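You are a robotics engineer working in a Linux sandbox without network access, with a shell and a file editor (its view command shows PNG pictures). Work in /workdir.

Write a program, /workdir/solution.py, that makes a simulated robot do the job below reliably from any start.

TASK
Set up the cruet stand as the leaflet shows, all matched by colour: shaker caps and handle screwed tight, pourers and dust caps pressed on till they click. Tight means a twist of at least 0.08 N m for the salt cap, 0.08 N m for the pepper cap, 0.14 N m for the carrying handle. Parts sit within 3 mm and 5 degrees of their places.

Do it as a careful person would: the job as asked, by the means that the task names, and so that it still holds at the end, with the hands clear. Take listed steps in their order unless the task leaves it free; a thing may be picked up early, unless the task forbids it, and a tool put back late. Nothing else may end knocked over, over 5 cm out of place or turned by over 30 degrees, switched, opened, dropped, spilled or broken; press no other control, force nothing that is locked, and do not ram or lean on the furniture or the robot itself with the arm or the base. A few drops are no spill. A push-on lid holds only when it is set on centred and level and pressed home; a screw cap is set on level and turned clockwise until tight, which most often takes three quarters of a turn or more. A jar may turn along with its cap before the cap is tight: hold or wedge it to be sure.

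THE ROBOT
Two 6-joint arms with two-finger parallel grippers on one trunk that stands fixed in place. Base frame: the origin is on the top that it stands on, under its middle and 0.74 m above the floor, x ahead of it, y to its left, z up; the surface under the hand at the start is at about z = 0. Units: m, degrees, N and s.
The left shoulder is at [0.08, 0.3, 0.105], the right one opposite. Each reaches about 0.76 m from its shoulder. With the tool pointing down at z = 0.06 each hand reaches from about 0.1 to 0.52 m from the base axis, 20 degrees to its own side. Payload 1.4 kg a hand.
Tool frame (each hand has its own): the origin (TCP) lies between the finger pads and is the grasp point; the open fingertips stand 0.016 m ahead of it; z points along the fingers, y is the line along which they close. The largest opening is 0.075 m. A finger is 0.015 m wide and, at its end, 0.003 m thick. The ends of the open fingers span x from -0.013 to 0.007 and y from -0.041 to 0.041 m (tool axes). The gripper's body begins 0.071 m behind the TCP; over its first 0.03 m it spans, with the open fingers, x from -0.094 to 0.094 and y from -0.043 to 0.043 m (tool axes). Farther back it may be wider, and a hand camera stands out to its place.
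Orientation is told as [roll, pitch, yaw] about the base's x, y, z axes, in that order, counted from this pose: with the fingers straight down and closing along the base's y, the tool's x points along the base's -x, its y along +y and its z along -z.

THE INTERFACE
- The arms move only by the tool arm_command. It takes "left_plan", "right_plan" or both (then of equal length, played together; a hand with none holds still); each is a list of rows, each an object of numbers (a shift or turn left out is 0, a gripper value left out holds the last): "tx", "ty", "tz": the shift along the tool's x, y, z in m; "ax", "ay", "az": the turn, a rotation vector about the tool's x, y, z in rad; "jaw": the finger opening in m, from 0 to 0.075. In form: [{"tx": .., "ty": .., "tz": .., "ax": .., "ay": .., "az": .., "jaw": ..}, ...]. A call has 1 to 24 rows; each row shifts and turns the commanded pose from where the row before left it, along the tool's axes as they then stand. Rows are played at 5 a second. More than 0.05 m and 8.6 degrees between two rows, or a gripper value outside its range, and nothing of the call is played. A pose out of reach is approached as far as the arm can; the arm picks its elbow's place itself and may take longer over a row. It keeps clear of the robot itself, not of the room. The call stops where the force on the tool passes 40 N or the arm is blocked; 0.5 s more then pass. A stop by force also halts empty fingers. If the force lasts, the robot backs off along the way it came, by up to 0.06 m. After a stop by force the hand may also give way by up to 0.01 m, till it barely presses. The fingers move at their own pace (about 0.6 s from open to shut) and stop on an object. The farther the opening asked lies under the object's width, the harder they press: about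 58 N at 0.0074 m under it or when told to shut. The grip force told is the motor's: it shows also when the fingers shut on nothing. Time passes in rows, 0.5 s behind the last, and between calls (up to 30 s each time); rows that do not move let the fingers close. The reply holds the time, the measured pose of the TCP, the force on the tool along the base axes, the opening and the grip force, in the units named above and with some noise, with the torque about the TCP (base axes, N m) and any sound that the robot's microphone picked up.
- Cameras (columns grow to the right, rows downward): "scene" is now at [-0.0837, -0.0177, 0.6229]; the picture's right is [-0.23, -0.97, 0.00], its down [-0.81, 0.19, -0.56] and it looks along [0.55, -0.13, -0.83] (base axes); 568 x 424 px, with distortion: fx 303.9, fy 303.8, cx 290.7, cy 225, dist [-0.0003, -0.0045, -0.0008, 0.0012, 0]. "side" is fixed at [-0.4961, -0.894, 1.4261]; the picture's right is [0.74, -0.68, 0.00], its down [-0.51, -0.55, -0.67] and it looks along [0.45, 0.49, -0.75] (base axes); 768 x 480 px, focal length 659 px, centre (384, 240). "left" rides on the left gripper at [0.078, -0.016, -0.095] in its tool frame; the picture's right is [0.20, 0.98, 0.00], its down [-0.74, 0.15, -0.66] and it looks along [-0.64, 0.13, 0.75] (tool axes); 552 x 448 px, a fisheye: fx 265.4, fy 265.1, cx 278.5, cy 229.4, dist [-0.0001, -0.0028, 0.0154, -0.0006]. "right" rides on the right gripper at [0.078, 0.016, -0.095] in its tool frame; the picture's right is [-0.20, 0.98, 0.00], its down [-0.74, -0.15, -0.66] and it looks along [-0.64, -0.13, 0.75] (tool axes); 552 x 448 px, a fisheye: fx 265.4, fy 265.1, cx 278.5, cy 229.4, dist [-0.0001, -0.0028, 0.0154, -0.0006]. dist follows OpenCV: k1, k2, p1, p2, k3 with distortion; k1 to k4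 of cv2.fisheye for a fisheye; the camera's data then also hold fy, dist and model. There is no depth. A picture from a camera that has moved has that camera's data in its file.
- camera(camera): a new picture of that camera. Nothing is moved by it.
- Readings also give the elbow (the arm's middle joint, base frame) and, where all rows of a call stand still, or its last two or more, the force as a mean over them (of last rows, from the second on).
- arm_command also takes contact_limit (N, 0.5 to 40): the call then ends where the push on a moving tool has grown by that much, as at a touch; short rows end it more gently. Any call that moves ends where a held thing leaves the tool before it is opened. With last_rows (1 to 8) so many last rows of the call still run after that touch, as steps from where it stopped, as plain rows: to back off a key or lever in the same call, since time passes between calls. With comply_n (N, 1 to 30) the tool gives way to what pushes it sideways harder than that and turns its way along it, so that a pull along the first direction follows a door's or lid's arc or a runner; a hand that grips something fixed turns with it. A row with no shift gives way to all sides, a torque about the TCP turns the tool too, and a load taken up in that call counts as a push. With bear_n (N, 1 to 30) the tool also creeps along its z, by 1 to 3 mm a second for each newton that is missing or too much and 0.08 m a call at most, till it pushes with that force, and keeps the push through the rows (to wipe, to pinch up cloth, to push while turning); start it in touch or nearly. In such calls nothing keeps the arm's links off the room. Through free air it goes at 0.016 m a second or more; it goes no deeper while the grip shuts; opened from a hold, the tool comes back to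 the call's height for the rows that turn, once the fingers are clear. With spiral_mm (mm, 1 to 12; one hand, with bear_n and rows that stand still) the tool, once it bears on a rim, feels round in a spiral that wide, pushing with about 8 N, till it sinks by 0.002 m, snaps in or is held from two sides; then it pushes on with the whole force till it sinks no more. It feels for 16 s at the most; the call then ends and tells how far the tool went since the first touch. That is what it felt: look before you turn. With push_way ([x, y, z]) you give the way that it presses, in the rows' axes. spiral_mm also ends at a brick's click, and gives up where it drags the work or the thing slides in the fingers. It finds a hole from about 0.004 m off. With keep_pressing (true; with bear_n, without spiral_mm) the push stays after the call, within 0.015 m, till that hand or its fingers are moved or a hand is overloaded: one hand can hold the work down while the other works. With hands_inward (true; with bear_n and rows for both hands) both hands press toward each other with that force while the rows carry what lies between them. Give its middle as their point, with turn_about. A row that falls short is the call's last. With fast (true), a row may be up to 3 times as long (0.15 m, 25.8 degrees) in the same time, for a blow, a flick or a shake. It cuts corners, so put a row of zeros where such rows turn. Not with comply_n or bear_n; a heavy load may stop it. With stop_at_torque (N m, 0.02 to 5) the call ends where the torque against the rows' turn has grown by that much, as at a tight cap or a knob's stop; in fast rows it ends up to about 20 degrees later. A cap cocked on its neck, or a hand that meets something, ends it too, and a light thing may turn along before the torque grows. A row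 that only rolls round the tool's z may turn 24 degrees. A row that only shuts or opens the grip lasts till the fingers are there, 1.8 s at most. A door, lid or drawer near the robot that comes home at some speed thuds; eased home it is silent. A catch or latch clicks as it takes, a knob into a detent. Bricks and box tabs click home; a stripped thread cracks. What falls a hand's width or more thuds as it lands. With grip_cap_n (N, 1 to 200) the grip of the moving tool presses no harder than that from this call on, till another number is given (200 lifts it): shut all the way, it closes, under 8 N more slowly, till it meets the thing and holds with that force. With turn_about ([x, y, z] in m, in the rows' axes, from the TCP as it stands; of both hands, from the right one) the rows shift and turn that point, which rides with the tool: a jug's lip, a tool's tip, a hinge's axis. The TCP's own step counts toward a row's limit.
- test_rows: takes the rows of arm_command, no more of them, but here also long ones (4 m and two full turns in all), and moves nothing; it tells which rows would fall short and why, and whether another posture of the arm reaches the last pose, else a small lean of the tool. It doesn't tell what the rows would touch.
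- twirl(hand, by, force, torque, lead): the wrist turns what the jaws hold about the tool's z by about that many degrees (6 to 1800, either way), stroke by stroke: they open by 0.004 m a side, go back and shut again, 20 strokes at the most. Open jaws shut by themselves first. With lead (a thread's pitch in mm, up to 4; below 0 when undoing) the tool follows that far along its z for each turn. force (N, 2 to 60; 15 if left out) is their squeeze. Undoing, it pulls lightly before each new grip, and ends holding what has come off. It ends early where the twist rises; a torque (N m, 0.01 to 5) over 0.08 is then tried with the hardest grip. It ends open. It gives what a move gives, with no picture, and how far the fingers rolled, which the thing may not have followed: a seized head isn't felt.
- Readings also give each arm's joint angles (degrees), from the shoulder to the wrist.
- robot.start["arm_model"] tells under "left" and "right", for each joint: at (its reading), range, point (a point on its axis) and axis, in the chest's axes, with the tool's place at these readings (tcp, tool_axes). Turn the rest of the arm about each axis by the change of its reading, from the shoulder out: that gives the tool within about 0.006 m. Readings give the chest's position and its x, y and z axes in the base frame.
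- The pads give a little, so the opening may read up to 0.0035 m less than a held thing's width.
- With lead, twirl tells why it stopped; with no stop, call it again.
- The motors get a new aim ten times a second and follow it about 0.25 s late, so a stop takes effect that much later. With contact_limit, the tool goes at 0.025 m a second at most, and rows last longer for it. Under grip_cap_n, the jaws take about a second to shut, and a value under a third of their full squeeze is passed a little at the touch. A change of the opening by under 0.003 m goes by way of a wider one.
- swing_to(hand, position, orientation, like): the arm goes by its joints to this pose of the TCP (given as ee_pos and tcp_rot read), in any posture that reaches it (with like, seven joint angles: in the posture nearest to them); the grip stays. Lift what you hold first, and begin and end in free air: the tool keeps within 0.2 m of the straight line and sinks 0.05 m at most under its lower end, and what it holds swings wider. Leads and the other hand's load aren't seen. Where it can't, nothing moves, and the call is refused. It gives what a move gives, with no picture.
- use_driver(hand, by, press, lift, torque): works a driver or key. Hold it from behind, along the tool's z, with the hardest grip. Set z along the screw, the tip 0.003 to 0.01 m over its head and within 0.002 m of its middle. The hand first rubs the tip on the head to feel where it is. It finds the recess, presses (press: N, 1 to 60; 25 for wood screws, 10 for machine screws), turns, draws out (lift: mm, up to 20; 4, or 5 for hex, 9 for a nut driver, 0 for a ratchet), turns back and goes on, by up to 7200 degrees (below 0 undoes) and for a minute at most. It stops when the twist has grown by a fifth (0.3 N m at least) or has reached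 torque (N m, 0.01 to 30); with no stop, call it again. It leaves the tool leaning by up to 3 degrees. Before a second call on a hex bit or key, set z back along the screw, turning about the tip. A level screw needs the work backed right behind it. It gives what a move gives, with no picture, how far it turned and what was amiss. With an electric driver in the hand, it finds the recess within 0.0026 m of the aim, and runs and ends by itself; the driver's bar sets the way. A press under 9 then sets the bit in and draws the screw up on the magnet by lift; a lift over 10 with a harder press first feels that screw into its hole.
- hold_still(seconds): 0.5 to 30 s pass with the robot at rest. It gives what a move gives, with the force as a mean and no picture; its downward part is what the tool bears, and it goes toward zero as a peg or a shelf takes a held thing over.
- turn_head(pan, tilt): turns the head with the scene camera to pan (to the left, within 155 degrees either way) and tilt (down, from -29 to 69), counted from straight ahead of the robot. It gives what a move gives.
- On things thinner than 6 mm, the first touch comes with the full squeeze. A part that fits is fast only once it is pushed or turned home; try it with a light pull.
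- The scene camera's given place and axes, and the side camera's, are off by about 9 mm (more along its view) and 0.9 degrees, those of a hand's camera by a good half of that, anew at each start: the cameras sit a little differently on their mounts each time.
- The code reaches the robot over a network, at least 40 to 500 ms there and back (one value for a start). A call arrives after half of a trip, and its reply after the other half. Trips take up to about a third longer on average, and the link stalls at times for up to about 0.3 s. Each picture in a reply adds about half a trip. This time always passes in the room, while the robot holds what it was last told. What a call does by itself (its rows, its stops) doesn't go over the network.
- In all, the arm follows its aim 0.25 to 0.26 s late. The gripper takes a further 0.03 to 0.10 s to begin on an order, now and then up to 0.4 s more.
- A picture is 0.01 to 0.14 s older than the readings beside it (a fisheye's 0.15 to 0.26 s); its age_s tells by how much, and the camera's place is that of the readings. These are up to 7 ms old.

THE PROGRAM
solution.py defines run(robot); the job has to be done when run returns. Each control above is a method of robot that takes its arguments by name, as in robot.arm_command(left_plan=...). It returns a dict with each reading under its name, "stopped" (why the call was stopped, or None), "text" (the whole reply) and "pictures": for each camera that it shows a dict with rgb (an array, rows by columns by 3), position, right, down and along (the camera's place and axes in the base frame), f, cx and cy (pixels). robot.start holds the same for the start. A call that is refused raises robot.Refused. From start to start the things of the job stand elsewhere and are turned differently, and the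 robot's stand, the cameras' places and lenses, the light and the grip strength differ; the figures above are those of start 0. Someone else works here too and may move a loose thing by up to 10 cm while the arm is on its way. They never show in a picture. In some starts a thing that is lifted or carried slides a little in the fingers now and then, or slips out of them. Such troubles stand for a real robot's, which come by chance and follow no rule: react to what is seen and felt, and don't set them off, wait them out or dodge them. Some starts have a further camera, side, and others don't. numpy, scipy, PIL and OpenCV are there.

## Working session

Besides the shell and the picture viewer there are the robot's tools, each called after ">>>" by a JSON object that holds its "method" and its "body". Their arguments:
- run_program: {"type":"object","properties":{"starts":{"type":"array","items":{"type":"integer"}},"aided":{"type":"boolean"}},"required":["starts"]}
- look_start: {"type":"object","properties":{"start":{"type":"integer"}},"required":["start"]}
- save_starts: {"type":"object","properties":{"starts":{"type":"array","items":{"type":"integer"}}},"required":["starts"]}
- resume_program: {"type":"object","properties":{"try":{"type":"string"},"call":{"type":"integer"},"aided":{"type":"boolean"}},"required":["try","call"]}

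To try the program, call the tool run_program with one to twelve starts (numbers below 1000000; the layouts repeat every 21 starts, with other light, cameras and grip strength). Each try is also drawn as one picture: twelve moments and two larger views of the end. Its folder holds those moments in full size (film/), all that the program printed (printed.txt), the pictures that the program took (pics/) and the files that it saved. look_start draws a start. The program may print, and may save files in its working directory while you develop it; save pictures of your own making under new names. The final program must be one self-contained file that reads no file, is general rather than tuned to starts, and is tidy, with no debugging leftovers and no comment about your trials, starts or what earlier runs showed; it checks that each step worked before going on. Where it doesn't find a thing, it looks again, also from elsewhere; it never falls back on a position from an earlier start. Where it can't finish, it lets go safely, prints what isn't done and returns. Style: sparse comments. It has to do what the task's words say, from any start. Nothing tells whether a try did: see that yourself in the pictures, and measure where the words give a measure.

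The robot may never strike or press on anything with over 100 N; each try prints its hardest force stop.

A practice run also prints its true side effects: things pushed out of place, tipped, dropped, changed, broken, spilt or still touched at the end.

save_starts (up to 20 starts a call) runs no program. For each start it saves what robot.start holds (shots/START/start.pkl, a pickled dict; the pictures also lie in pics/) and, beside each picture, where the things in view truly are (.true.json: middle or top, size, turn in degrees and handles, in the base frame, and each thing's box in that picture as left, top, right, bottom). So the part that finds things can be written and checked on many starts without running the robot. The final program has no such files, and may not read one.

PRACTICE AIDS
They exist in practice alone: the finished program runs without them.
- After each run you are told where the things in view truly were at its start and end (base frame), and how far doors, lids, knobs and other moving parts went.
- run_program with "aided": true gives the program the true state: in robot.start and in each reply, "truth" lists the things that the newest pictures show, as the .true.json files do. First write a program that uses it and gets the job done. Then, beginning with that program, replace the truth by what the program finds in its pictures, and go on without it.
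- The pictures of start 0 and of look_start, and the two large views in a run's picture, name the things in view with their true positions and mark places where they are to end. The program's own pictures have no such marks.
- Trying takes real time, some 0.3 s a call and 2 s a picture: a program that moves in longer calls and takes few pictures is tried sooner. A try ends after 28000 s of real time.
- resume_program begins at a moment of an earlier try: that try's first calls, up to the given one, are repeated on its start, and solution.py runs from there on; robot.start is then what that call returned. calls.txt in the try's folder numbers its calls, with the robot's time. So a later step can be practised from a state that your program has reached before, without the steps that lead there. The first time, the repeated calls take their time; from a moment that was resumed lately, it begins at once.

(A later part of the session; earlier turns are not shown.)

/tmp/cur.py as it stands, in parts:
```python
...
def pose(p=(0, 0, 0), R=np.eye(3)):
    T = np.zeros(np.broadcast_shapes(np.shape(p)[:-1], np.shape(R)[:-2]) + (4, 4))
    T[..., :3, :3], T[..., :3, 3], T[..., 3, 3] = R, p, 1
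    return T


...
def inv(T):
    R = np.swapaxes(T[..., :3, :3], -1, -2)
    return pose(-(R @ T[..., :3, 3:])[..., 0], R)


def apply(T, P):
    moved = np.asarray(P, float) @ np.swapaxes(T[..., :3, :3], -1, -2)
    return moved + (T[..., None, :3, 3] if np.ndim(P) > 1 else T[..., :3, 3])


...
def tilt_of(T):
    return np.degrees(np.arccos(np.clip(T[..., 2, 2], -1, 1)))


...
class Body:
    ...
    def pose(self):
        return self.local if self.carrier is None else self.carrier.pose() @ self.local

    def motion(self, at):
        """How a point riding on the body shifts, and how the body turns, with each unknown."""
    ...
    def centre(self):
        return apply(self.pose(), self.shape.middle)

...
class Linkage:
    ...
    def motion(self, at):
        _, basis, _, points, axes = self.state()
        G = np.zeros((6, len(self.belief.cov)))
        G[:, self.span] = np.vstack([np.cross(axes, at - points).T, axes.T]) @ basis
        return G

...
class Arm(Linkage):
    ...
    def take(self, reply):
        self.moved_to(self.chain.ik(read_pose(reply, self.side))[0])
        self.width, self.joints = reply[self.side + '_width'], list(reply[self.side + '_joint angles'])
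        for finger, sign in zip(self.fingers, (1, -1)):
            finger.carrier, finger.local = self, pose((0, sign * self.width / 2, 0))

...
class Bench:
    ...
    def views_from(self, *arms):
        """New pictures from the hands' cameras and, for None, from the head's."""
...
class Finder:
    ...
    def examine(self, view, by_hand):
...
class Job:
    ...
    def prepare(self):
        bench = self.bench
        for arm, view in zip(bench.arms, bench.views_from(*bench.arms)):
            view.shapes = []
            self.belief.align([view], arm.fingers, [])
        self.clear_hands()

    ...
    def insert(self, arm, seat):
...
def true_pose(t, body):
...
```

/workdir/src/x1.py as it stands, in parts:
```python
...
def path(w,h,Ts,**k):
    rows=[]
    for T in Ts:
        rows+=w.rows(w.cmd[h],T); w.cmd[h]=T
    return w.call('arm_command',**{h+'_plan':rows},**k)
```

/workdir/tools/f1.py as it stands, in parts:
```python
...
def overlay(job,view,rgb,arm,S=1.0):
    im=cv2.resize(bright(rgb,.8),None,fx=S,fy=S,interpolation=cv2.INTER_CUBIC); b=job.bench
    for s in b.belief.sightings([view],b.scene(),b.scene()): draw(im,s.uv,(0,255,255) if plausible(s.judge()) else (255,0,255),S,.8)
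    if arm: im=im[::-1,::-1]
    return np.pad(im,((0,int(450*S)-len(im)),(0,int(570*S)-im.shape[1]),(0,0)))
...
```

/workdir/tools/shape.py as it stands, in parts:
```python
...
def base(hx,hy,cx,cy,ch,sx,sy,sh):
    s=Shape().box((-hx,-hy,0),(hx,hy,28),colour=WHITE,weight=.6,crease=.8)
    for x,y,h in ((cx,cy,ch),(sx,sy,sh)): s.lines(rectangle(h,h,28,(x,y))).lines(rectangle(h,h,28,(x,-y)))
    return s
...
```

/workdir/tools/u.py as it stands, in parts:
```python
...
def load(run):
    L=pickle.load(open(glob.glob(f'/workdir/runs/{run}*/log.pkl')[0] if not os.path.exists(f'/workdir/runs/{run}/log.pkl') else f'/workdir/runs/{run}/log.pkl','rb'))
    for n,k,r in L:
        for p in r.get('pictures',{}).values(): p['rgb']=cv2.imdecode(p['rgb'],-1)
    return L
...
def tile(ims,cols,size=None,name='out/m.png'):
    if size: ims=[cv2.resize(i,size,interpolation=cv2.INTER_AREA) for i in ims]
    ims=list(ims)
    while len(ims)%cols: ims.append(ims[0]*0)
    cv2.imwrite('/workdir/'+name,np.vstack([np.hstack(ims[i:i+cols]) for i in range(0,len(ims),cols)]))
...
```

```bash
cd /workdir; cat src/job.py
```

```text
# ---- The job

IN_HAND = np.r_[0.001, 0.0002, 0.001, np.radians([0.3, 2, 0.3])]
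HOVER = 0.010


class Job:
    def __init__(self, robot):
        self.bench = bench = Bench(robot)
        self.belief = belief = bench.belief
        steps = [[] for _ in range(5)]
        for side, spice, tint, liquid, hue in ((1, 'salt', BLUE, 'oil', GREEN), (-1, 'pepper', DARK, 'vinegar', RED)):
            shaker, cap = [Thing(belief, f'{spice} {kind}', kind, tint) for kind in ('shaker', 'cap')]
            cruet, pourer, dust_cap = [Thing(belief, f'{liquid} {kind}', kind, hue) for kind in ('cruet', 'pourer', 'dust cap')]
            steps[0].append(Seat(shaker, bench.base, (-40, 58 * side, 10), 18))
            steps[1].append(Seat(cap, shaker, (0, 0, 57.3), 12.7, rest=8, pitch=3))
            steps[2].append(Seat(cruet, bench.base, (36, 58 * side, 10), 18))
            steps[3].append(Seat(pourer, cruet, (0, 0, 104), 14, snaps=True))
            steps[4].append(Seat(dust_cap, pourer, (0, 0, 41), 13, snaps=True))
        handle = Thing(belief, 'carrying handle', 'handle', METAL)
        self.seats = sum(steps, []) + [Seat(handle, bench.base, (0, 0, 28), 12, rest=4.5, pitch=1)]
        bench.things = [seat.thing for seat in self.seats]
        self.finder = Finder(bench, self.seats)
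        self.origin, self.clicks = None, 0

    def work(self):
        self.prepare()
        self.finder.update()
        for _ in range(3):
            for seat in self.seats:
                if not seat.done:
                    self.complete(seat)
            self.recover()
            for seat in self.seats:
                seat.done = seat.done and seat.entered() and seat.height() < 0.003 and tilt_of(seat.miss()) < 5
            if all(seat.done for seat in self.seats):
                return

    def prepare(self):
        bench = self.bench
        for arm, view in zip(bench.arms, bench.views_from(*bench.arms)):
            view.shapes = []
            self.belief.align([view], arm.fingers, [])
        self.clear_hands()

    def complete(self, seat):
        self.clicks = self.bench.clicks
        for attempt in range(8):
            try:
                if attempt:
                    self.recover(seat.thing)
                trace('==', seat.thing.name)
                if seat.stuck or not seat.entered():
                    self.insert(self.fetch(seat), seat)
                (self.screw if seat.pitch else self.press)(seat)
                seat.done = True
                trace('DONE', seat=seat)
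                return
            except Trouble as trouble:
                print(f'{seat.thing.name}: {trouble}')
                trace('TROUBLE', str(trouble))
        raise Trouble(f'the {seat.thing.name} could not be fitted')

    def recover(self, *suspects):
        self.empty_hands()
        self.clear_hands()
        self.finder.update(*suspects)

    def empty_hands(self):
        for arm in self.bench.arms:
            for step in (self.regain, self.put_back, self.lower):
                try:
                    if arm.load and arm.width > 0.002:
                        step(arm)
                except Trouble as trouble:
                    print(trouble)
            if arm.load:
                arm.load.local = arm.load = None
            if arm.grip:
                self.release(arm)

    def regain(self, arm):
        """Lift the load clear and find out how it now hangs in the fingers."""
        arm.pass_through([raised(arm.pose(), dz) for dz in (0.015, 0.03)], 0.3)
        self.check_hold(arm, None, slides=np.arange(0, 0.7 * arm.load.shape.high[2], 0.01), sigma=spread(2, 3, 6, 6))

    def put_back(self, arm):
        bench, thing, R = self.bench, arm.load, self.origin[:3, :3]
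        level = bench.resting(thing.shape, R, apply(self.origin, thing.shape.middle))
        for T in [self.origin] * bool(gap(level, self.origin)[0] < 0.01) + list(free_places(bench, thing, [R, *thing.attitudes(45)])):
            try:
                return self.put_down(arm, T)
            except Trouble:
                if not arm.load or arm.width < 0.002:
                    raise

    def lower(self, arm):
        """With no better place to be reached, the load goes down where it is."""
        thing = arm.load
        drop = self.bench.resting(thing.shape, thing.pose()[:3, :3], thing.centre())[2, 3] - thing.pose()[2, 3]
        arm.pass_through(raised(arm.pose(), np.linspace(0, drop, 8)), 0.15)

    def clear_hands(self):
        for arm in self.bench.arms:
            if not self.bench.parked(arm):
                self.bench.rise(arm)
        for arm in self.bench.arms:
            self.bench.park(arm)

    def finish(self):
        for _ in range(3):
            try:
                self.empty_hands()
                self.clear_hands()
                break
            except Trouble as trouble:
                print(trouble)
        undone = [seat.thing.name for seat in self.seats if not seat.done]
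        print('Not done: ' + ', '.join(undone) if undone else 'The cruet stand is set up.')

    def expect(self, thing, *cameras, guesses=(), needed=True):
        """Look, and make sure that the thing shows where it should. Unless it is needed, it may be out of sight."""
        sightings = self.bench.look(*cameras, thing=thing, guesses=guesses)
        own = [s for s in sightings if s.body is thing]
        trace('      sees', thing.name, [(round(s.support, 2), round(s.filled, 2), round(s.share, 2)) for s in own], level=2)
        if not any(map(plausible, own)) and (needed or any(s.share > 0.6 for s in own)):
            raise Trouble(f'the {thing.name} is not seen where it should be')
        return sightings

    # Grasping

    def reach_for(self, arm, thing, grip, goal, tolerance):
        """Bring the open fingers round the thing; goal() is the tool's pose by the latest estimate."""
        bench, shift = self.bench, np.zeros(3)
        bench.park(bench.other(arm))
        bench.open_to(arm, grip.opening())
        bench.travel(arm, arm.solve(backed(goal(), STANDOFF)))
        arm.grip = grip
        self.expect(thing, arm)
        for attempt in range(6):
            T = pose(shift) @ goal()
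            arm.follow([arm.line(backed(T, 0.015)), arm.line(T, backed(T, 0.015))], 0.3)
            self.expect(thing, arm)
            miss = (inv(arm.pose()) @ goal())[:3, 3]
            trace('reach miss', miss * 1000)
            if np.all(np.abs(miss) < vec(*tolerance) / 1000 * (1 + attempt / 8)):
                return
            shift += 0.6 * arm.pose()[:3, :3] @ miss
        raise Trouble(f'the fingers do not come to rest round the {thing.name}')

    def close_on(self, arm, thing, squeeze):
        arm.set_jaw(0, squeeze)
        trace('width', arm.width * 1000, arm.grip.width * 1000)
        if not -0.0045 < arm.width - arm.grip.width < 0.003:
            raise Trouble(f'the {thing.name} is not well between the fingers')

    def attach(self, arm, thing):
        """Take it that the closing fingers have centred the thing and squared it up."""
        grip, L = arm.grip, inv(arm.pose()) @ thing.pose()
        contact = apply(L, (grip.height + 0.005) * UP) * (1, 0, 1)
        axis = unit(L[:3, 2] * (1, 0, 1))
        R = expm(np.cross(L[:3, 2], axis)) @ L[:3, :3]
        if grip.period:
            R = R @ rotz(wrap(np.degrees(np.arctan2(-R[1, 0], R[1, 1])), grip.period))
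        thing.put(arm.pose() @ pose(contact - (grip.height + 0.005) * axis, R), np.r_[0.0015, 0.0006, 0.0015, np.radians([1, 2, 1])], arm)
        arm.load, arm.held = thing, arm.width

    def pick(self, arm, thing, grip, hold):
        bench = self.bench
        trace('pick', arm.side, grip.lean, grip.height * 1000)
        thing.tried.append((arm, grip))
        thing.axis = thing.pose()[:3, 2]
        thing.loosen(spread(1, 0, 0, 1))
        bench.park(bench.other(arm))
        above = [q for q in bench.exits(arm, arm.solve(thing.pose() @ hold)) if arm.chain.fk(q)[2, 3] > thing.centre()[2] + 0.11]
        above = [q for q in above if bench.clearance(arm, q[None], arm.OPEN)[0][0] > 0.02]
        if above:
            bench.open_to(arm, arm.OPEN)
            bench.travel(arm, above[0])
            sightings = self.expect(thing, arm, None, needed=False)
            for body in {s.body for s in sightings if s.share > 0.8} - {s.body for s in sightings if plausible(s)} - {bench.board}:
                raise Trouble(f'the {body.name} is not where it was')
        self.reach_for(arm, thing, grip, lambda: thing.pose() @ hold, (2.2, 3.5, 1.8) if thing.weight < 0.5 else (3, 4, 3))
        self.close_on(arm, thing, thing.squeeze)
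        self.origin = thing.pose()
        self.attach(arm, thing)
        arm.glide(raised(arm.pose(), 0.03))
        self.check_hold(arm)

    def check_hold(self, arm, *others, slides=(0.005, 0.015, 0.025), sigma=4 * IN_HAND):
        thing = arm.load
        thing.loosen(IN_HAND)
        down = unit(-arm.pose()[2, :3] * (1, 0, 1))
        guesses = [(arm.pose() @ pose(slide * down) @ thing.local, sigma, arm) for slide in slides]
        before = thing.local  # trace(
        self.expect(thing, arm, *others, guesses=guesses)
        trace('   hold changed', 1000 * (apply(thing.local, thing.shape.middle) - apply(before, thing.shape.middle)), gap(before, thing.local)[1], level=1)

    def detach(self, arm, T, sigma, host):
        arm.load.put(T, sigma, host)
        arm.load = None

    def release(self, arm):
        arm.ease()
        arm.set_jaw(max(arm.grip.opening(False), arm.width))
        arm.grip = None
        arm.pass_through([backed(arm.pose(), STANDOFF * k / 5) for k in range(1, 6)], 0.5)

    def put_down(self, arm, T):
        bench, thing = self.bench, arm.load
        T = T @ best_spin(bench, arm, T, 0.03)
        bench.travel(arm, arm.solve(raised(T, 0.03) @ inv(thing.local)))
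        try:
            self.check_hold(arm)
        except Trouble as trouble:
            print(trouble)
        arm.glide(raised(T, -0.002) @ inv(thing.local), 0.12, push=1, at=apply(thing.local, thing.shape.middle))
        self.detach(arm, bench.resting(thing.shape, T[:3, :3], thing.centre()), spread(3, 0.5, 1, 5), bench.board)
        thing.axis = T[:3, 2]
        self.release(arm)
        self.expect(thing, arm, None)

    def fetch(self, seat):
        bench, thing, lift = self.bench, seat.thing, seat.depth + 0.02
        for _ in range(5):
            if not thing.known() or not seat.host.known():
                raise Trouble(f'the {thing.name} or its seat has not been found')
            plan = plan_grasp(bench, thing, thing.grips, seat.pose(), lift)
            arm, grip, hold, *place = plan or plan_regrasp(bench, thing, seat.pose(), lift)
            self.pick(arm, thing, grip, hold)
            seat.stuck, seat.turned, self.clicks = False, 0.0, bench.clicks
            if not place:
                return arm
            self.put_down(arm, place[0])
        raise Trouble(f'the {thing.name} cannot be turned upright')

    # Fitting

    def watch(self, arm, points, unlike):
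        """The other hand is brought to look at the points from the side, clear of where the arm goes next; failing that, the head looks."""
        bench, other = self.bench, self.bench.other(arm)
        through = [b for b in bench.scene() if b.shape.distance(apply(inv(b.pose()), points)).min() < 0.003]
        low = raised(arm.pose(), -0.035)
        arm.ahead = arm.eased([low, backed(low, STANDOFF)])
        try:
            return other if bench.peer(other, points, 0.16, 22, through=through, unlike=[arm.camera.pose()[:3, 3], *unlike]) else None
        finally:
            arm.ahead = []

    def jostled(self, body):
        while body is not self.bench.board:
            body.loosen(spread(1, 0.05, 0.02, 0.7) if body is self.bench.base else spread(0.3, 0.1, 0.1, 1.5))
            body = body.carrier

    def insert(self, arm, seat):
        bench, thing, eyes = self.bench, seat.thing, []
        spin = best_spin(bench, arm, seat.pose(), seat.depth + 0.02)

        def posture(height, shift=(0, 0)):
            return arm.solve(seat.pose() @ pose((*shift, height)) @ spin @ inv(thing.local))

        bench.travel(arm, arm.lifted(posture(seat.depth + 0.02), 0.012))
        self.check_hold(arm)
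        self.expect(seat.host, arm, None, needed=False)
        for attempt in range(9):
            if attempt % 3 == 0:
                arm.follow([np.array([arm.posture(), posture(seat.depth + 0.02)])], 0.2)
                mouth = apply(seat.pose(), (seat.depth + 0.01) * UP)
                watcher = self.watch(arm, around(mouth, 0.8 * thing.shape.blocks[0][1][0], 0.013), eyes)
                eyes = [bench.other(arm).camera.pose()[:3, 3]]
                self.check_hold(arm, watcher)
            shift = bench.random.normal(0, 0.0006, 2) * (attempt > 1)
            for again in range(5):
                arm.settle(arm.lifted(posture(seat.depth, shift), HOVER), thing.local[:3, 3])
                self.check_hold(arm, watcher)
                entry = arm.chain.fk(arm.lifted(arm.posture(), seat.depth - seat.height())) @ thing.local
                miss = inv(seat.pose() @ pose((*shift, 0))) @ entry
                trace('entry miss', miss[:2, 3] * 1000, 'tilt %.1f yaw %.1f' % (tilt_of(miss), yaw_of(miss @ inv(spin))), 'h %.1f' % (1000 * (seat.height() - seat.depth)), seat=seat)
                if norm(miss[:2, 3]) < 0.0009 + 0.0002 * again:
                    break
            arm.follow([np.array([arm.posture(), arm.lifted(arm.posture(), seat.depth - 0.008 - seat.height())])], 0.06)
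            trace('in 8', seat=seat)
            arm.follow([np.array([arm.posture(), posture(seat.rest - 0.001)])], 0.06, push=1.5, at=thing.local[:3, 3])
            self.jostled(seat.host)
            self.check_hold(arm, watcher)
            trace('down', seat=seat)
            if seat.entered():
                return self.leave(arm, seat, watcher)
            arm.glide(raised(arm.pose(), seat.depth + 0.02 - min(seat.height(), seat.depth)), 0.15)
        raise Trouble(f'the {thing.name} does not go in')

    def leave(self, arm, seat, watcher):
        thing, held = seat.thing, seat.thing.pose()
        if seat.snaps:
            self.push(arm, seat, (5, 9))
        self.detach(arm, seat.level(seat.rest), spread(0.5, 1, 0.4, 2), seat.host)
        if seat.pitch:
            self.turn(arm, seat, 60, 30)
        self.release(arm)
        self.jostled(seat.host)
        self.expect(thing, arm, watcher, guesses=[(held, spread(1.5, 3, 2, 3), seat.host)])
        trace('released', seat=seat)
        if not seat.entered():
            raise Trouble(f'the {thing.name} has not stayed on its seat')

    def push(self, arm, seat, forces):
        for force in forces:
            if seat.snaps and self.bench.clicks > self.clicks:
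                break
            reply = arm.glide(raised(arm.pose(), -0.002), push=force, at=apply(inv(arm.pose()), seat.pose()[:3, 3]))
            trace('push', force, vec(*reply[arm.side + '_wrist_force']), seat=seat)
            if reply['stopped']:
                break

    def press(self, seat):
        bench, thing = self.bench, seat.thing
        for most in (12, 20, None):
            if seat.height() < 0.0025 and tilt_of(seat.miss()) < 4 and (bench.clicks > self.clicks or not seat.snaps):
                return
            plan = most and plan_grasp(bench, thing, SEATED_GRIPS.get(thing.kind, thing.grips))
            if not plan:
                seat.stuck = not seat.snaps or bench.clicks <= self.clicks
                raise Trouble(f'the {thing.name} does not go home')
            arm, grip, hold = plan
            thing.tried.append((arm, grip))
            self.reach_for(arm, thing, grip, lambda: thing.pose() @ hold, (2.5, 3.5, 2))
            arm.set_jaw(0, 28)
            if arm.width > 0.004:
                self.push(arm, seat, np.linspace(3, most if seat.snaps else most / 3, 4))
            self.release(arm)
            self.jostled(thing)
            self.expect(thing, arm, guesses=[(seat.level(0), spread(0.5, 1, 0.4, 2), seat.host)])

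    def turn(self, arm, seat, angle, step, limit=1.6):
        """Turn the gripped part clockwise in steps. True once the wrist falls behind by more than the limit, in degrees."""
        bench, thing, frame = self.bench, seat.thing, seat.level()
        angles = np.arange(angle + 1.0)
        path, margins = arm.chain.ik(frame @ pose(np.outer(-seat.pitch * angles / 360, UP), rotz(-angles)) @ inv(frame) @ arm.pose())
        room = bench.clearance(arm, path[::5], arm.grip.opening(False), spare=[thing])[0]
        free = (margins[::5] > 1.5) & (room > min(room[0], 0.004) - 0.003)
        last, turned, held = 5 * (np.argmin(np.r_[free, False]) - 1), 0, 0
        while turned < last and held < 2:
            goal = min(turned + (min(step, 5) if held else step), last)
            reply = arm.follow([path[turned:goal + 1]], 0.8, push=3, at=apply(inv(arm.pose()), frame[:3, 3]))
            lag = -np.degrees(logm(arm.chain.fk(path[goal])[:3, :3] @ arm.pose()[:3, :3].T))[2]
            turned, held = goal, (held + 1 + (lag > 3.3)) * (lag > limit)
            trace('turn', turned, 'lag', lag, 'M', reply[arm.side + '_torque'][2], 'w', arm.width * 1000, seat=seat)
            if reply['stopped']:
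                break
        sunk = min(seat.pitch * turned / 360, seat.height())
        thing.put(seat.level(seat.height() - sunk) @ rotation(-turned), spread(0.3, 1, 0.3, 4), seat.host)
        self.jostled(seat.host)
        return held > 1

    def stroke(self, seat, grips, squeeze, *pace):
        arm, grip, hold, angle = plan_stroke(self.bench, seat, grips)
        trace('stroke', arm.side, grip.lean, grip.height * 1000, angle)
        self.reach_for(arm, seat.thing, grip, lambda: seat.pose() @ pose(seat.height() * UP) @ hold, (3.5, 5, 3))
        self.close_on(arm, seat.thing, squeeze)
        tight = self.turn(arm, seat, angle, *pace)
        self.release(arm)
        return arm, tight

    def screw(self, seat):
        thing = seat.thing
        if thing.kind == 'handle':
            return self.screw_handle(seat)
        for count in range(12):
            arm, tight = self.stroke(seat, SEATED_GRIPS['cap'], 24 + 4 * max(count - 6, 0), 30)
            thing.loosen(spread(0, 2 * tight, 0, 0))
            self.expect(thing, arm)
            trace('stroke done', tight, seat=seat)
            if tight and seat.height() < 0.0025:
                return
        raise Trouble(f'the {thing.name} does not get tight')

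    def screw_handle(self, seat):
        """Spin the handle by its rod for as long as the ring follows, then tighten it by the ring."""
        thing, by_ring = seat.thing, False
        for _ in range(40):
            before = yaw_of(seat.miss())
            arm, tight = self.stroke(seat, RING_GRIPS, 16, 2, 2.5) if by_ring else self.stroke(seat, SEATED_GRIPS['handle'], 35, 60, 5)
            stroke = (before - yaw_of(seat.miss()) + 5) % 360 - 5
            guesses = [(seat.level() @ rotation(back), spread(0.3, 1, 0.3, 8), seat.host) for back in np.arange(stroke, 8, -20)]
            self.expect(thing, arm, None, guesses=guesses)
            followed = wrap(before - yaw_of(seat.miss()) - stroke / 2, 180) + stroke / 2
            seat.turned += followed
            trace('stroke done', tight, 'by', stroke, 'followed', followed, 'total', seat.turned, seat=seat)
            if by_ring and tight and (seat.height() < 0.002 or seat.turned > 720):
                return
            by_ring = stroke < 35 if by_ring else followed < stroke / 2
        raise Trouble(f'the {thing.name} does not get tight')
```

```bash
cd /workdir; cat tools/f1.sh tools/f1.py; cat tools/p1.py; cat tools/p2.py; cat src/dev.py
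```

```text
(python3 f1.py 017_start{23,25,26,28,31} > /tmp/a.txt &  python3 f1.py 017_start{34,37,38} 014_start{3,4,6} > /tmp/b.txt; wait); cat /tmp/a.txt /tmp/b.txt | awk '/==/{if(l)print l; printf "%s ",$2; l=""; next} {l=$0; printf "%s ", $NF} END{print l}' | cut -c1-220
"""finder on logged survey views: f1.py [-v] RUN..."""
import os
os.environ['OPENBLAS_NUM_THREADS']='1'
from u import *
draw=dots
use('geo','vision','parts','belief','arm','bench','things','plan','find','job','dev')
cv2.setNumThreads(1); time.sleep=lambda s:None
V=[a[2:] for a in sys.argv if a.startswith('-v')]
def trace(*a,**k):
    if V and V[0] in ' '.join(map(str,a)): print(*[np.round(x) if isinstance(x,np.ndarray) and np.abs(x).max(initial=0)>5 else x for x in a])
SHOW=[int(x) for a in sys.argv if a.startswith('-s') for x in a[2:].split(',')]; ims=[]
def overlay(job,view,rgb,arm,S=1.0):
    im=cv2.resize(bright(rgb,.8),None,fx=S,fy=S,interpolation=cv2.INTER_CUBIC); b=job.bench
    for s in b.belief.sightings([view],b.scene(),b.scene()): draw(im,s.uv,(0,255,255) if plausible(s.judge()) else (255,0,255),S,.8)
    if arm: im=im[::-1,::-1]
    return np.pad(im,((0,int(450*S)-len(im)),(0,int(570*S)-im.shape[1]),(0,0)))
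if __name__=='__main__':
  for run in [a for a in sys.argv[1:] if a[0]!='-']:
    L=load(run); truth={}
    end=([i for i,x in enumerate(L) if x[0]=='turn_head']+[22,22])[2]
    for n,k,r in L[:end]:
        for t in r.get('truth',[]): truth[t['name']]=t
    class Rp:
        start=L[0][2]; i=0
        def camera(s,camera): return L[s.i][2] if s.i else L[1+(camera=='right')][2]
    r=Rp(); job=Job(r); b=job.bench; job.clear_hands=lambda:None; job.prepare(); t0=time.process_time(); print('==',run)
    for r.i in range(3,end):
        n,k,rep=L[r.i]
        if n=='turn_head': b.head.local=None
        if 'left_ee_pos' in rep: [a.take(rep) for a in b.arms]
        if n=='camera' and L[r.i+1][0]!='camera':
            arm={'left':b.arms[0],'right':b.arms[1]}.get(k['camera'])
            view=b.views_from(arm)[0]; job.finder.examine(view,arm is not None)
            if r.i in SHOW: ims.append(overlay(job,view,rep['pictures'][k['camera']]['rgb'],arm))
            print(r.i,k['camera'],'%.0fs'%(time.process_time()-t0),errors(job,truth))
  if ims: tile(ims,3)
import os
os.environ['OPENBLAS_NUM_THREADS']='1'
from u import *
use('geo','vision','parts','belief','arm','bench','things','plan','find','job','dev')
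for n in map(int,sys.argv[1:]):
    job=Job(Still(n)); b=job.bench; b.ceiling=0; from_truth(job,truths(n)); out=[]; t0=time.time()
    for a in b.arms: a.moved_to(b.rest_posture(a))
    for s in job.seats:
        t=s.thing
        for k in range(5):
            p=plan_grasp(b,t,t.grips,s.pose(),s.depth+.02)
            if p: break
            t1=time.time()
            try: arm,grip,hold,place=plan_regrasp(b,t,s.pose(),s.depth+.02)
            except Trouble: break
            out.append(f"({arm.side[0]}{grip.lean}>{place[:2,3]} t{tilt_of(place):.0f} {time.time()-t1:.0f}s)"); t.put(place,np.zeros(6),b.board)
        out.append(f"{p[0].side[0]}{p[1].lean}/{p[1].height*1000:.0f}" if p else 'NONE')
        s.thing.put(s.pose(),np.zeros(6),s.host)
        if s.pitch:
            a,g,h,ang=plan_stroke(b,s,SEATED_GRIPS[t.kind]); out.append(f"[{a.side[0]}{g.lean}/{g.height*1000:.0f}:{ang}]")
        if t.kind=='pourer':
            p=plan_grasp(b,t,SEATED_GRIPS['pourer']); out.append(f"[{p[0].side[0]}{p[1].lean}]" if p else '[NONE]')
    r=[]
    for yaw in range(0,180,15) if os.environ.get("RING") else ():
        t.put(s.pose()@rotation(yaw),np.zeros(6),s.host)
        try: a,g,h,ang=plan_stroke(b,s,RING_GRIPS); r.append(f"{a.side[0]}{g.lean}:{ang}")
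        except Trouble: r.append('NONE')
    print(n,' '.join(out),'%.1fs'%(time.time()-t0)); r and print("    ring",*r)
"""p2.py layout index: graspability of a lying thing over the board; digits = yaws (of 8) that can be picked at all / brought to the seat"""
import os
os.environ['OPENBLAS_NUM_THREADS']='1'
from u import *
use('geo','vision','parts','belief','arm','bench','things','plan','find','job','dev')
n=int(sys.argv[1]); job=Job(Still(n)); b=job.bench; b.ceiling=0; from_truth(job,truths(n))
for a in b.arms: a.moved_to(b.rest_posture(a))
for idx in map(int,sys.argv[2:]):
    for k,s in enumerate(job.seats): s.thing.put(s.pose(),np.zeros(6),s.host) if k<idx else setattr(s.thing,'local',None)
    s=job.seats[idx]; t=s.thing; print(t.name); side=rotx(92) if t.kind=='handle' else roty(90)
    for x in (.48,.42,.36,.30,.25,.20,.15):
        row=''
        for y in (-.04,-.12,-.18,-.24,-.30,-.36,-.44):
            c=d=0
            for yaw in range(10,370,45):
                t.put(b.resting(t.shape,rotz(yaw)@side,vec(x,y,0)),np.zeros(6),b.board)
                ok=bool(plan_grasp(b,t,t.grips,s.pose(),s.depth+.02)); d+=ok; c+=ok or bool(plan_grasp(b,t,t.grips))
            row+=f' {c}/{d}'
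        print('%.2f'%x,row)


# ---- development only
import pickle, re, os, traceback


class Logged:
    def __init__(s, robot):
        s.r = robot; s.start = robot.start; s.Refused = robot.Refused; s.log = [('start', {}, packed(robot.start))]; s.truth = {}; s.note(robot.start); s.t = 0

    def note(s, r):
        for t in r.get('truth', []): s.truth[t['name']] = t
        s.t = r.get('time_s', getattr(s, 't', 0)); s.last = r if 'time_s' in r else s.last

    def __getattr__(s, name):
        def f(**k):
            try:
                r = getattr(s.r, name)(**k)
            except s.Refused as e:
                s.log.append((name, k, {'refused': str(e)})); print('REFUSED', name, e); raise
            s.log.append((name, k, packed(r))); s.note(r); odd(name, r)
            return r
        return f

    def save(s):
        pickle.dump(s.log, open('log.pkl', 'wb'))


def packed(r):
    r = dict(r)
    if 'pictures' in r: r['pictures'] = {c: dict(p, rgb=cv2.imencode('.png', p['rgb'])[1]) for c, p in r['pictures'].items()}
    return r


def errors(job, truth):
    b = job.bench
    if not b.base.known(): return 'no base'
    B, out = b.base.pose(), []
    TB = true_pose(truth['cruet base'], b.base) if 'cruet base' in truth else None
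    for t in job.finder.things:
        tag = ''.join(w[0] for w in t.name.split()) + t.name[-1] + ('*' if t in job.finder.sure else ':')
        if not t.known(): out.append(tag + '--'); continue
        if t.name not in truth or TB is None: out.append(tag + '%.2f' % t.fit); continue
        d = 1000 * norm(apply(inv(B), t.centre()) - apply(inv(TB), truth[t.name]['centre'])); dt = tilt_of(t.pose()) - truth[t.name]['tilt']
        out.append(f"{tag}{d:.0f}" + (f"/t{dt:.0f}" if abs(dt) > 6 else ''))
    return ' '.join(out)


np.set_printoptions(suppress=True, precision=2, linewidth=220)


def true_pose(t, body):
    tilt, yaw = t.get('tilt', 0), t['yaw']
    if 'base' in t['name'] or 'board' in t['name']:
        return pose((t['centre'][0], t['centre'][1], t['foot_top_z'][0]), rotz(yaw + 90))
    R = rotz(yaw) @ (rotx(tilt) if 'handle' in t['name'] else roty(tilt))
    if 'cap' in t['name'] and 8 < tilt < 45 and t['centre'][2] < 0.025: R = roty(-tilt)
    return pose(np.array(t['centre']) - R @ body.shape.middle, R)


def from_truth(job, truth):
    b = job.bench
    b.board.put(true_pose(truth['cruet board'], b.board), spread(8, 0.5, 0.05, 1))
    b.base.put(true_pose(truth['cruet base'], b.base), spread(1, 0.2, 0.05, 0.5), b.board)
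    for s in job.seats:
        t = s.thing; T = true_pose(truth[t.name], t)
        t.put(T, spread(5, 0.2, 0.1, 5) if tilt_of(T) < 1 or tilt_of(T) > 179 else spread(5, 3, 8, 10), b.board)


DEV = {}


def odd(name, r):
    if name == 'camera': return
    lines = [l for l in r['text'].split('\n') if not re.match(r'(time_s|left_|right_|chest|head pan|truth|(left|right) joints allow|stops so far|heard)', l) and l.strip()]
    if lines or r['stopped'] or r.get('heard'): trace('   TEXT', (r['stopped'] or ' / '.join(lines))[:110], r.get('heard') or '')


def trace(*a, seat=None, level=0, **k):
    if 'robot' not in DEV: return
    r = DEV['robot']; extra = ''
    if 'finder' in k:
        b = k['finder'].bench; extra = errors(DEV['job'], r.truth) + ' cpu%.0f' % time.process_time()
        r.log[-1][2]['overlay'] = [(s.body.name, s.uv.astype(np.float32), s.judge().support, s.filled, s.share) for s in b.belief.sightings(b.views[-1:], b.scene(), b.scene())]
    if seat and not seat.thing.known(): seat = None
    if seat and seat.thing.name in r.truth and (seat.host.name in r.truth or seat.host.name == 'base'):
        m = seat.miss(); t, h = r.truth[seat.thing.name], r.truth[seat.host.name if seat.host.name != 'base' else 'cruet base']
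        H = true_pose(dict(h, tilt=0), seat.host); S = H @ seat.local
        d = (np.array(t['centre']) - apply(S, seat.thing.shape.middle)) * 1000
        e = (seat.thing.centre() - apply(seat.pose(), seat.thing.shape.middle)) * 1000
        extra = f"| est {e.round(1)} t{tilt_of(m):.1f} y{yaw_of(m):.1f} true {d.round(0)} t{t['tilt']} y{wrap(t['yaw'] - h['yaw']):.0f}"
    elif seat:
        m = seat.miss(); extra = f"| est {(m[:3, 3] * 1000).round(1)} t{tilt_of(m):.1f} y{yaw_of(m):.1f}"
    print(f"[{len(r.log) - 1} {r.t:.0f}s]", *[np.round(x, 1) if isinstance(x, (np.ndarray, float)) else x for x in a], extra, file=DEV['out'], flush=True)


def hook(robot):
    DEV['robot'] = robot = Logged(robot); DEV['out'] = open('trace.txt', 'w'); depth = [0]
    look = Bench.look
    print('env', {k: v for k, v in os.environ.items() if 'THREAD' in k}, file=DEV['out'])

    def plain(x):
        if isinstance(x, (Body, Linkage)): return ('member', x.belief.members.index(x))
        if isinstance(x, Grip): return ('grip', vars(x))
        if isinstance(x, (list, tuple)): return ('list', [plain(y) for y in x])
        return ('raw', x)

    def record(cls, name):
        f = getattr(cls, name)

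        def g(self, *a, **k):
            if not depth[0]:
                robot.log[-1][2].setdefault('events', []).append((cls.__name__, name, plain(self) if cls is Body else plain(a[0].grip) if cls is Job else None, plain(a), {n: plain(v) for n, v in k.items()}))
            depth[0] += 1
            try: return f(self, *a, **k)
            finally: depth[0] -= 1
        setattr(cls, name, g)

    def logged_look(self, *cameras, **k):
        out = look(self, *cameras, **k); log = robot.log
        for k, view in enumerate(self.views[-len(cameras):]):
            mine = [s for s in out if s.view is view]
            log[len(log) - len(cameras) + k][2]['overlay'] = [(s.body.name, s.uv.astype(np.float32), s.support, s.filled, s.share) for s in mine]
            if quality(mine) < 0.42: trace('   POOR VIEW', k, '%.2f' % quality(mine))
        return out
    Bench.look = logged_look
    for cls, names in ((Job, ('attach', 'detach')), (Body, ('loosen', 'put')), (Bench, ('look', 'views_from'))):
        for name in names: record(cls, name)
    return robot
```

```bash
cd /workdir/tools; (python3 f1.py 017_start23 -vhandle > /tmp/a.txt &  python3 f1.py 017_start25 017_start34 "-vpepper cap" > /tmp/b.txt; wait); cut -c1-200 /tmp/a.txt; cut -c1-200 /tmp/b.txt | tail -70
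```

```text
== 017_start23
      handle [0.33, 0.25, 0.24, 0.24, 0.22]
      try carrying handle [ 180. -579.    6.] t92 0.45 [0.51]
11 scene 5s oct:1 vct:2 ssr:1 psr:2 opr:1 vpr:1 scp:1 pcp:0 odcp:1 vdcp:2 che:10
      handle [0.65, 0.39, 0.35, 0.35, 0.34]
      try carrying handle [ 176. -579.    3.] t94 0.40 [0.46 0.37]
      try carrying handle [ 173. -574.    7.] t92 0.45 [0.46 0.45]
      try carrying handle [ 181. -502.   17.] t93 0.23 [0.11 0.38]
      try carrying handle [ 167. -520.   20.] t85 0.29 [0.28 0.31]
      try carrying handle [ 156. -619.    5.] t93 0.30 [0.  0.4]
      try carrying handle [ 247. -536.   14.] t95 0.24 [0.2  0.32]
      try carrying handle [  91. -236.    8.] t91 0.28 [0.18 0.33]
13 left 9s oct*2 vct:2 ssr*1 psr*1 opr*3 vpr*1 scp*1 pcp:2 odcp:1 vdcp:2 che*18
15 left 9s oct*2 vct:2 ssr*1 psr*1 opr*2 vpr*1 scp*1 pcp:2 odcp*2 vdcp:2 che*19
18 right 10s oct*2 vct*1 ssr*1 psr*1 opr*2 vpr*1 scp*1 pcp:2 odcp*2 vdcp:2 che*19
20 right 12s oct*2 vct*1 ssr*1 psr*1 opr*2 vpr*1 scp*1 pcp:2 odcp*2 vdcp:1 che*19
22 right 13s oct*2 vct*1 ssr*1 psr*0 opr*2 vpr*1 scp*1 pcp:2 odcp*2 vdcp:2 che*18
25 right 13s oct*2 vct*1 ssr*1 psr*0 opr*2 vpr*1 scp*1 pcp:2 odcp*2 vdcp:2 che*18
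28 scene 15s oct*2 vct*1 ssr*1 psr*1 opr*2 vpr*1 scp*1 pcp:1 odcp*2 vdcp:2 che*18
11 scene 5s oct:1 vct:2 ssr:1 psr:2 opr:1 vpr:2 scp:1 pcp:6/t-37 odcp:1 vdcp:2 che:715/t95
      try pepper cap [ 144. -208.   20.] t1 0.77 [0.8  0.76]
      try pepper cap [ 144. -208.   20.] t0 0.76 [0.78 0.75]
      try pepper cap [ 144. -208.   20.] t180 0.80 [0.81 0.86]
      try pepper cap [ 143. -207.   25.] t34 0.73 [0.84 0.67]
      try pepper cap [ 143. -203.   27.] t98 0.52 [0.6  0.73]
      try pepper cap [253.  91.  20.] t0 0.04 [0.09 0.04]
      try pepper cap [253.  91.  20.] t180 0.10 [0.16 0.14]
13 left 10s oct*2 vct*2 ssr*1 psr*3 opr*1 vpr*1 scp:2 pcp:5/t142 odcp:2 vdcp:2 che:--
15 left 11s oct*2 vct*2 ssr*1 psr*3 opr*1 vpr*1 scp:2 pcp:5/t142 odcp*2 vdcp:2 che:--
18 right 12s oct*1 vct*2 ssr*1 psr*2 opr*1 vpr*2 scp:2 pcp:5/t142 odcp*2 vdcp:3 che*3
      try pepper cap [ 145. -211.   14.] t179 0.84 [0.83 0.78 0.9 ]
      try pepper cap [ 145. -210.   17.] t1 0.77 [0.81 0.62 0.76]
      try pepper cap [ 145. -210.   17.] t179 0.81 [0.81 0.67 0.9 ]
      try pepper cap [ 144. -212.   16.] t38 0.79 [0.81 0.72 0.89]
      try pepper cap [ 203. -396.   21.] t0 0.34 [0.39 0.22 0.39]
      try pepper cap [ 203. -397.   20.] t180 0.36 [0.36 0.33 0.43]
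      try pepper cap [ 202. -389.   27.] t84 0.30 [0.35 0.39 0.53]
20 right 14s oct*1 vct*2 ssr*1 psr*2 opr*1 vpr*2 scp:2 pcp:3/t141 odcp*2 vdcp:3 che*3
22 right 14s oct*1 vct*2 ssr*1 psr*2 opr*1 vpr*2 scp:2 pcp:3/t141 odcp*2 vdcp:3 che*3
25 right 15s oct*1 vct*2 ssr*1 psr*2 opr*1 vpr*2 scp:2 pcp:3/t141 odcp*2 vdcp*3 che*4
      try pepper cap [ 143. -212.   16.] t178 0.82 [0.91 0.79]
      try pepper cap [ 143. -212.   18.] t1 0.75 [0.72 0.78]
      try pepper cap [ 142. -212.   18.] t179 0.79 [0.85 0.76]
      try pepper cap [ 143. -212.   16.] t35 0.79 [0.86 0.83]
      try pepper cap [ 140. -209.   23.] t88 0.44 [0.4  0.73]
      try pepper cap [ 227. -484.   19.] t24 0.23 [0.24 0.3  0.03 0.48]
      try pepper cap [ 229. -485.   20.] t0 0.22 [0.17 0.24 0.11 0.41]
28 scene 16s oct*1 vct*2 ssr*1 psr*2 opr*1 vpr*2 scp:1 pcp:2/t141 odcp*2 vdcp*3 che*3
== 017_start34
      try pepper cap [ 183. -125.   19.] t0 0.71 [0.75]
      try pepper cap [ 183. -125.   19.] t180 0.72 [0.79]
      try pepper cap [ 184. -125.   16.] t26 0.71 [0.8]
      try pepper cap [ 187. -124.   17.] t90 0.49 [0.66]
11 scene 5s oct:1 vct:2 ssr:0 psr:2 opr:1 vpr:3 scp:2/t-180 pcp:5/t155 odcp:2 vdcp:3 che:5
13 left 7s oct*2 vct:2 ssr*1 psr:2 opr*2 vpr:3 scp:2/t-180 pcp:6/t155 odcp*2 vdcp:3 che:4
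15 left 8s oct*2 vct:2 ssr*1 psr:2 opr*2 vpr:3 scp:2/t-180 pcp:6/t155 odcp*2 vdcp:2 che:3
      try pepper cap [ 182. -129.   17.] t180 0.48 [0.33 0.68]
      try pepper cap [ 178. -123.   15.] t27 0.74 [0.81 0.76]
      try pepper cap [ 179. -124.    8.] t180 0.69 [0.72 0.71]
      try pepper cap [ 179. -125.    8.] t0 0.68 [0.75 0.62]
      try pepper cap [ 186. -134.   23.] t85 0.28 [0.19 0.58]
      try pepper cap [ 390. -179.   20.] t0 0.35 [0.39]
      try pepper cap [17. 19.  8.] t180 0.25 [0.43]
18 right 11s oct*2 vct*1 ssr*1 psr*1 opr*2 vpr*1 scp:2/t-180 pcp:2 odcp*2 vdcp*2 che:3
      try pepper cap [ 174. -123.   15.] t24 0.71 [0.81 0.68 0.69]
      try pepper cap [ 173. -125.    8.] t0 0.67 [0.62 0.6  0.69]
      try pepper cap [ 173. -125.    8.] t180 0.70 [0.64 0.68 0.75]
      try pepper cap [ 172. -128.   10.] t33 0.56 [0.66 0.41 0.7 ]
      try pepper cap [ 173. -128.   17.] t91 0.43 [0.67 0.34 0.58]
      try pepper cap [ 230. -357.   20.] t0 0.17 [0.13 0.22]
      try pepper cap [ 230. -357.   20.] t180 0.24 [0.17 0.33]
20 right 13s oct*2 vct*1 ssr*1 psr*1 opr*2 vpr*1 scp:2/t-180 pcp:3 odcp*2 vdcp*2 che*6
      try pepper cap [ 172. -125.   14.] t23 0.66 [0.63 0.69 0.71]
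      try pepper cap [ 171. -127.    8.] t0 0.66 [0.61 0.65 0.67]
      try pepper cap [ 172. -127.   15.] t31 0.61 [0.6  0.66 0.65]
      try pepper cap [ 171. -127.    8.] t180 0.69 [0.67 0.7  0.69]
      try pepper cap [ 172. -127.    8.] t0 0.67 [0.62 0.64 0.74]
      try pepper cap [ 170. -130.   11.] t43 0.54 [0.54 0.62 0.62]
      try pepper cap [ 172. -127.    8.] t180 0.70 [0.71 0.69 0.68]
22 right 14s oct*2 vct*1 ssr*1 psr*1 opr*2 vpr*1 scp:2/t-180 pcp:7/t155 odcp*3 vdcp*2 che*6
25 right 14s oct*2 vct*1 ssr*1 psr*1 opr*2 vpr*1 scp:2/t-180 pcp:8/t155 odcp*3 vdcp*2 che*6
      try pepper cap [ 171. -129.    8.] t180 0.69 [0.67 0.64 0.66 0.68]
      try pepper cap [ 171. -129.    8.] t0 0.70 [0.65 0.6  0.66 0.7 ]
      try pepper cap [ 171. -129.    8.] t180 0.68 [0.66 0.64 0.64 0.68]
      try pepper cap [ 171. -128.   16.] t25 0.69 [0.66 0.69 0.62 0.75]
      try pepper cap [ 172. -133.   17.] t90 0.43 [0.54 0.42 0.55 0.52]
      try pepper cap [ 361. -530.    8.] t180 0.14 [0.04 0.73]
      try pepper cap [ 355. -525.   17.] t90 0.06 [0.05 0.74]
28 scene 16s oct*2 vct*1 ssr*1 psr*1 opr*1 vpr*2 scp:2/t-180 pcp:8/t155 odcp*2 vdcp*2 che*5
```

```bash
cd /workdir/tools; cat u.py | head -70; cat f10.py; cat f7.py
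```

```text
"""offline helpers on the current sources"""
import sys,pickle,glob,time,os
def use(*names):
    src=''.join(open(f'/workdir/src/{n}.py').read() for n in names)
    open('/tmp/cur.py','w').write(src); exec(compile(src,'/tmp/cur.py','exec'),sys._getframe(1).f_globals)
import numpy as np,cv2
np.set_printoptions(suppress=True,linewidth=220,precision=2)
def load(run):
    L=pickle.load(open(glob.glob(f'/workdir/runs/{run}*/log.pkl')[0] if not os.path.exists(f'/workdir/runs/{run}/log.pkl') else f'/workdir/runs/{run}/log.pkl','rb'))
    for n,k,r in L:
        for p in r.get('pictures',{}).values(): p['rgb']=cv2.imdecode(p['rgb'],-1)
    return L
def bright(rgb,g=.7): return (255*(np.asarray(rgb)[:,:,2::-1]/255.)**g).astype(np.uint8)
def tile(ims,cols,size=None,name='out/m.png'):
    if size: ims=[cv2.resize(i,size,interpolation=cv2.INTER_AREA) for i in ims]
    ims=list(ims)
    while len(ims)%cols: ims.append(ims[0]*0)
    cv2.imwrite('/workdir/'+name,np.vstack([np.hstack(ims[i:i+cols]) for i in range(0,len(ims),cols)]))
def dots(im,uv,col,scale,r=.9):
    for p in uv:
        if np.all(np.abs(p)<5000): cv2.circle(im,(int((p[0]+.5)*scale*16-8),int((p[1]+.5)*scale*16-8)),int(r*16),col,-1,cv2.LINE_AA,4)
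import json
def truths(n):
    T={}
    for m in (n,n+21,n-21):
        for f in glob.glob(f'/workdir/shots/{m}/pics/*.true.json'):
            j=json.load(open(f))
            for x in (j if isinstance(j,list) else j['things']): T.setdefault(x['name'],x)
    return T
class Still:
    def __init__(s,n): s.start=pickle.load(open(f'/workdir/shots/{n}/start.pkl','rb'))
import pickle,glob,numpy as np
from u import *
R=sum([pickle.load(open(f,'rb')) for f in glob.glob('/tmp/f8_*')],[])
def stat(x):
    im=np.log(x[8].sum(-1)+60).astype(np.float32); a=np.arange(36)*np.pi/18; g=np.arange(-1.5,1.6,.75)*1000/x[2]/.696
    sh=np.stack(np.meshgrid(g,g),-1).reshape(-1,1,2); uv=(32+sh+np.c_[np.cos(a),np.sin(a)]*6.8/.696).astype(np.float32)
    v=cv2.remap(im,uv,None,cv2.INTER_LINEAR)*(1 if x[0]=='pepp' else -1)
    d=(v-(np.roll(v,3,1)+np.roll(v,-3,1))/2).reshape(-1,6,6)
    return np.sort(d,1)[:,1].max(), np.sort(d,1)[:,2].max()
for kind in('salt','pepp'):
  for lo,hi in((350,550),(550,750),(750,1000),(1000,1400),(1400,9999)):
    for sg,f0,f1 in((1,.4,.6),(1,.6,1),(-1,.35,1)):
        r=[stat(x) for x in R if x[0]==kind and f0<sg*x[1]<f1 and lo<x[2]<hi]
        if r: print(kind,lo,'top' if sg>0 else 'OPEN',f0,len(r),(1000*np.percentile(r,[0,10,50,90,100],0).T).astype(int).tolist())
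"""search for a dropped thing on logged views: f7.py [-vFILTER] [-sIDX,..] RUN:call:name[:views] ..."""
from f1 import *
import f1
def case(run,at,name,count=4):
    L=load(run); truth={}
    for n,k,r in L[:at+12]:
        for t in r.get('truth',[]): truth[t['name']]=t
    class Rp:
        start=L[0][2]; i=0
        def camera(s,camera): return L[s.i][2] if s.i else L[1+(camera=='right')][2]
    r=Rp(); job=Job(r); b=job.bench; job.clear_hands=lambda:None; job.prepare(); f=job.finder
    def feed(a,z,count=99,show=False):
        for r.i in range(a,z):
            n,k,rep=L[r.i]
            if n=='turn_head': b.head.local=None
            if 'left_ee_pos' in rep: [x.take(rep) for x in b.arms]
            if n=='camera' and count:
                count-=1; arm={'left':b.arms[0],'right':b.arms[1]}.get(k['camera']); view=b.views_from(arm)[0]
                if show:
                    f.examine(view,arm is not None)
                    if r.i in SHOW: ims.append(overlay(job,view,rep['pictures'][k['camera']]['rgb'],arm))
                    out.append(f"{r.i}{k['camera'][0]} "+errors(job,truth).split()[f.things.index(thing)][len(name.split())+1:]+f"({thing.fit:.2f})")
                else: b.agree([view])
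    cache=f'/tmp/f7_{run}.pkl'
    if not os.path.exists(cache):
        V0=list(V); V.clear(); first=next(i for i,x in enumerate(L) if x[0]=='turn_head'); out=[]; thing=f.things[0]; feed(3,first+1); feed(first,24,5,True); V.extend(V0)
        pickle.dump((b.belief.cov,[a.errors for a in b.arms],[a.camera.local for a in b.arms],b.board.local,b.base.local),open(cache,'wb'))
    b.belief.cov,E,C,b.board.local,b.base.local=pickle.load(open(cache,'rb')); b.base.carrier=b.board
    for a,e,c in zip(b.arms,E,C): a.errors=e; a.camera.local=c; a.cached=None
    G=b.base.pose()@inv(true_pose(truth['cruet base'],b.base)); f.sure=set(); b.views=[]; out=[]
    for s in job.seats:
        t=s.thing; t.local=None
        if t.name==name: thing=t; t.fit=0; t.tried=[0]; continue
        T=G@true_pose(truth[t.name],t); t.put(T,spread(2,.5,.5,3),b.board); t.fit=.8; f.sure.add(t)
        if s.entered(): t.put(s.level(),spread(.5,1,.4,3),s.host)
    first=next(i for i in range(at,len(L)) if L[i][0]=='turn_head')
    for n,k,rep in L[:first]:
        if 'left_ee_pos' in rep: last=rep
    [x.take(last) for x in b.arms]
    end=next((i for i in range(first+1,len(L)) if L[i][0]=='turn_head' and L[i+1][0]!='camera'),len(L))
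    t0=time.process_time(); feed(first,end,count,True); t=truth[name]
    print(run[-2:],at,name,f"t{t['tilt']}:",' '.join(out),'%.0fs'%(time.process_time()-t0),flush=True)
if __name__=='__main__':
    for a in sys.argv[1:]:
        if a[0]!='-':
            a=a.split(':'); case(a[0] if '_' in a[0] else '019_start'+a[0],int(a[1]),a[2].replace('_',' '),*map(int,a[3:]))
    if ims: tile(ims,3)
```

```bash
cd /workdir/tools; cat > /tmp/h1.py <<'E'
import sys; sys.argv=['x']; sys.path.insert(0,'/workdir/tools')
from f1 import *
import f1
L=load('017_start23'); truth={}
end=([i for i,x in enumerate(L) if x[0]=='turn_head']+[22,22])[2]
for n,k,r in L[:end]:
    for t in r.get('truth',[]): truth[t['name']]=t
class Rp:
    start=L[0][2]; i=0
    def camera(s,camera): return L[s.i][2] if s.i else L[1+(camera=='right')][2]
r=Rp(); job=Job(r); b=job.bench; job.clear_hands=lambda:None; job.prepare(); h=b.things[-1]; ims=[]
print(truth['carrying handle'])
for r.i in range(3,end):
    n,k,rep=L[r.i]
    if n=='turn_head': b.head.local=None
    if 'left_ee_pos' in rep: [a.take(rep) for a in b.arms]
    if n=='camera' and L[r.i+1][0]!='camera':
        arm={'left':b.arms[0],'right':b.arms[1]}.get(k['camera'])
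        view=b.views_from(arm)[0]; job.finder.examine(view,arm is not None)
        ims.append(overlay(job,view,rep['pictures'][k['camera']]['rgb'],arm))
        TB=true_pose(truth['cruet base'],b.base); G=h.motion(h.centre())-b.base.motion(h.centre())
        print(r.i,1000*(apply(inv(b.base.pose()),h.centre())-apply(inv(TB),truth[h.name]['centre'])),1000*np.sqrt(np.diag(G@b.belief.cov@G.T)),h.centre()*1000,tilt_of(h.pose()),h in job.finder.sure)
tile(ims[:6],3)
E
python3 /tmp/h1.py
```

```text
{'name': 'carrying handle', 'centre': [0.183, -0.59, 0.006], 'size': [0.052, 0.02, 0.202], 'yaw': -180.0, 'tilt': 93, 'foot_top_z': [-0.015, 0.027]}
11 [ 0.34 10.35 -0.03] [ 1.84  1.66  2.73 25.73 26.19 15.81] [ 178.67 -578.04    6.26] 92.30649662138914 False
13 [ 0.14 18.29  1.42] [ 1.13  4.03  1.02  8.48 23.85 13.25] [ 171.45 -572.54    7.68] 91.49188268235248 True
15 [-0.01 18.49  1.61] [ 1.1   4.02  1.02  8.45 23.85 13.23] [ 170.69 -573.      7.84] 91.41422905269371 True
18 [ 0.04 18.57  1.64] [ 1.03  4.    1.01  8.41 23.85 13.22] [ 184.68 -574.3     7.78] 91.42205621735717 True
20 [ 0.   18.67  1.68] [ 1.01  4.    1.01  8.4  23.85 13.22] [ 197.77 -570.16    7.59] 91.4846729216197 True
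22 [ 0.2  18.03  1.63] [ 0.82  0.54  0.71  5.9  23.83 10.03] [ 195.56 -570.31    7.49] 91.55172152121587 True
25 [-0.21 18.19  1.93] [ 0.66  0.49  0.65  4.55 18.4   4.5 ] [ 195.01 -569.95    7.73] 91.47121224049869 True
28 [-0.65 18.1   2.02] [ 0.61  0.47  0.64  4.5  18.4   4.43] [ 194.21 -570.45    7.72] 91.49687773161314 True
```

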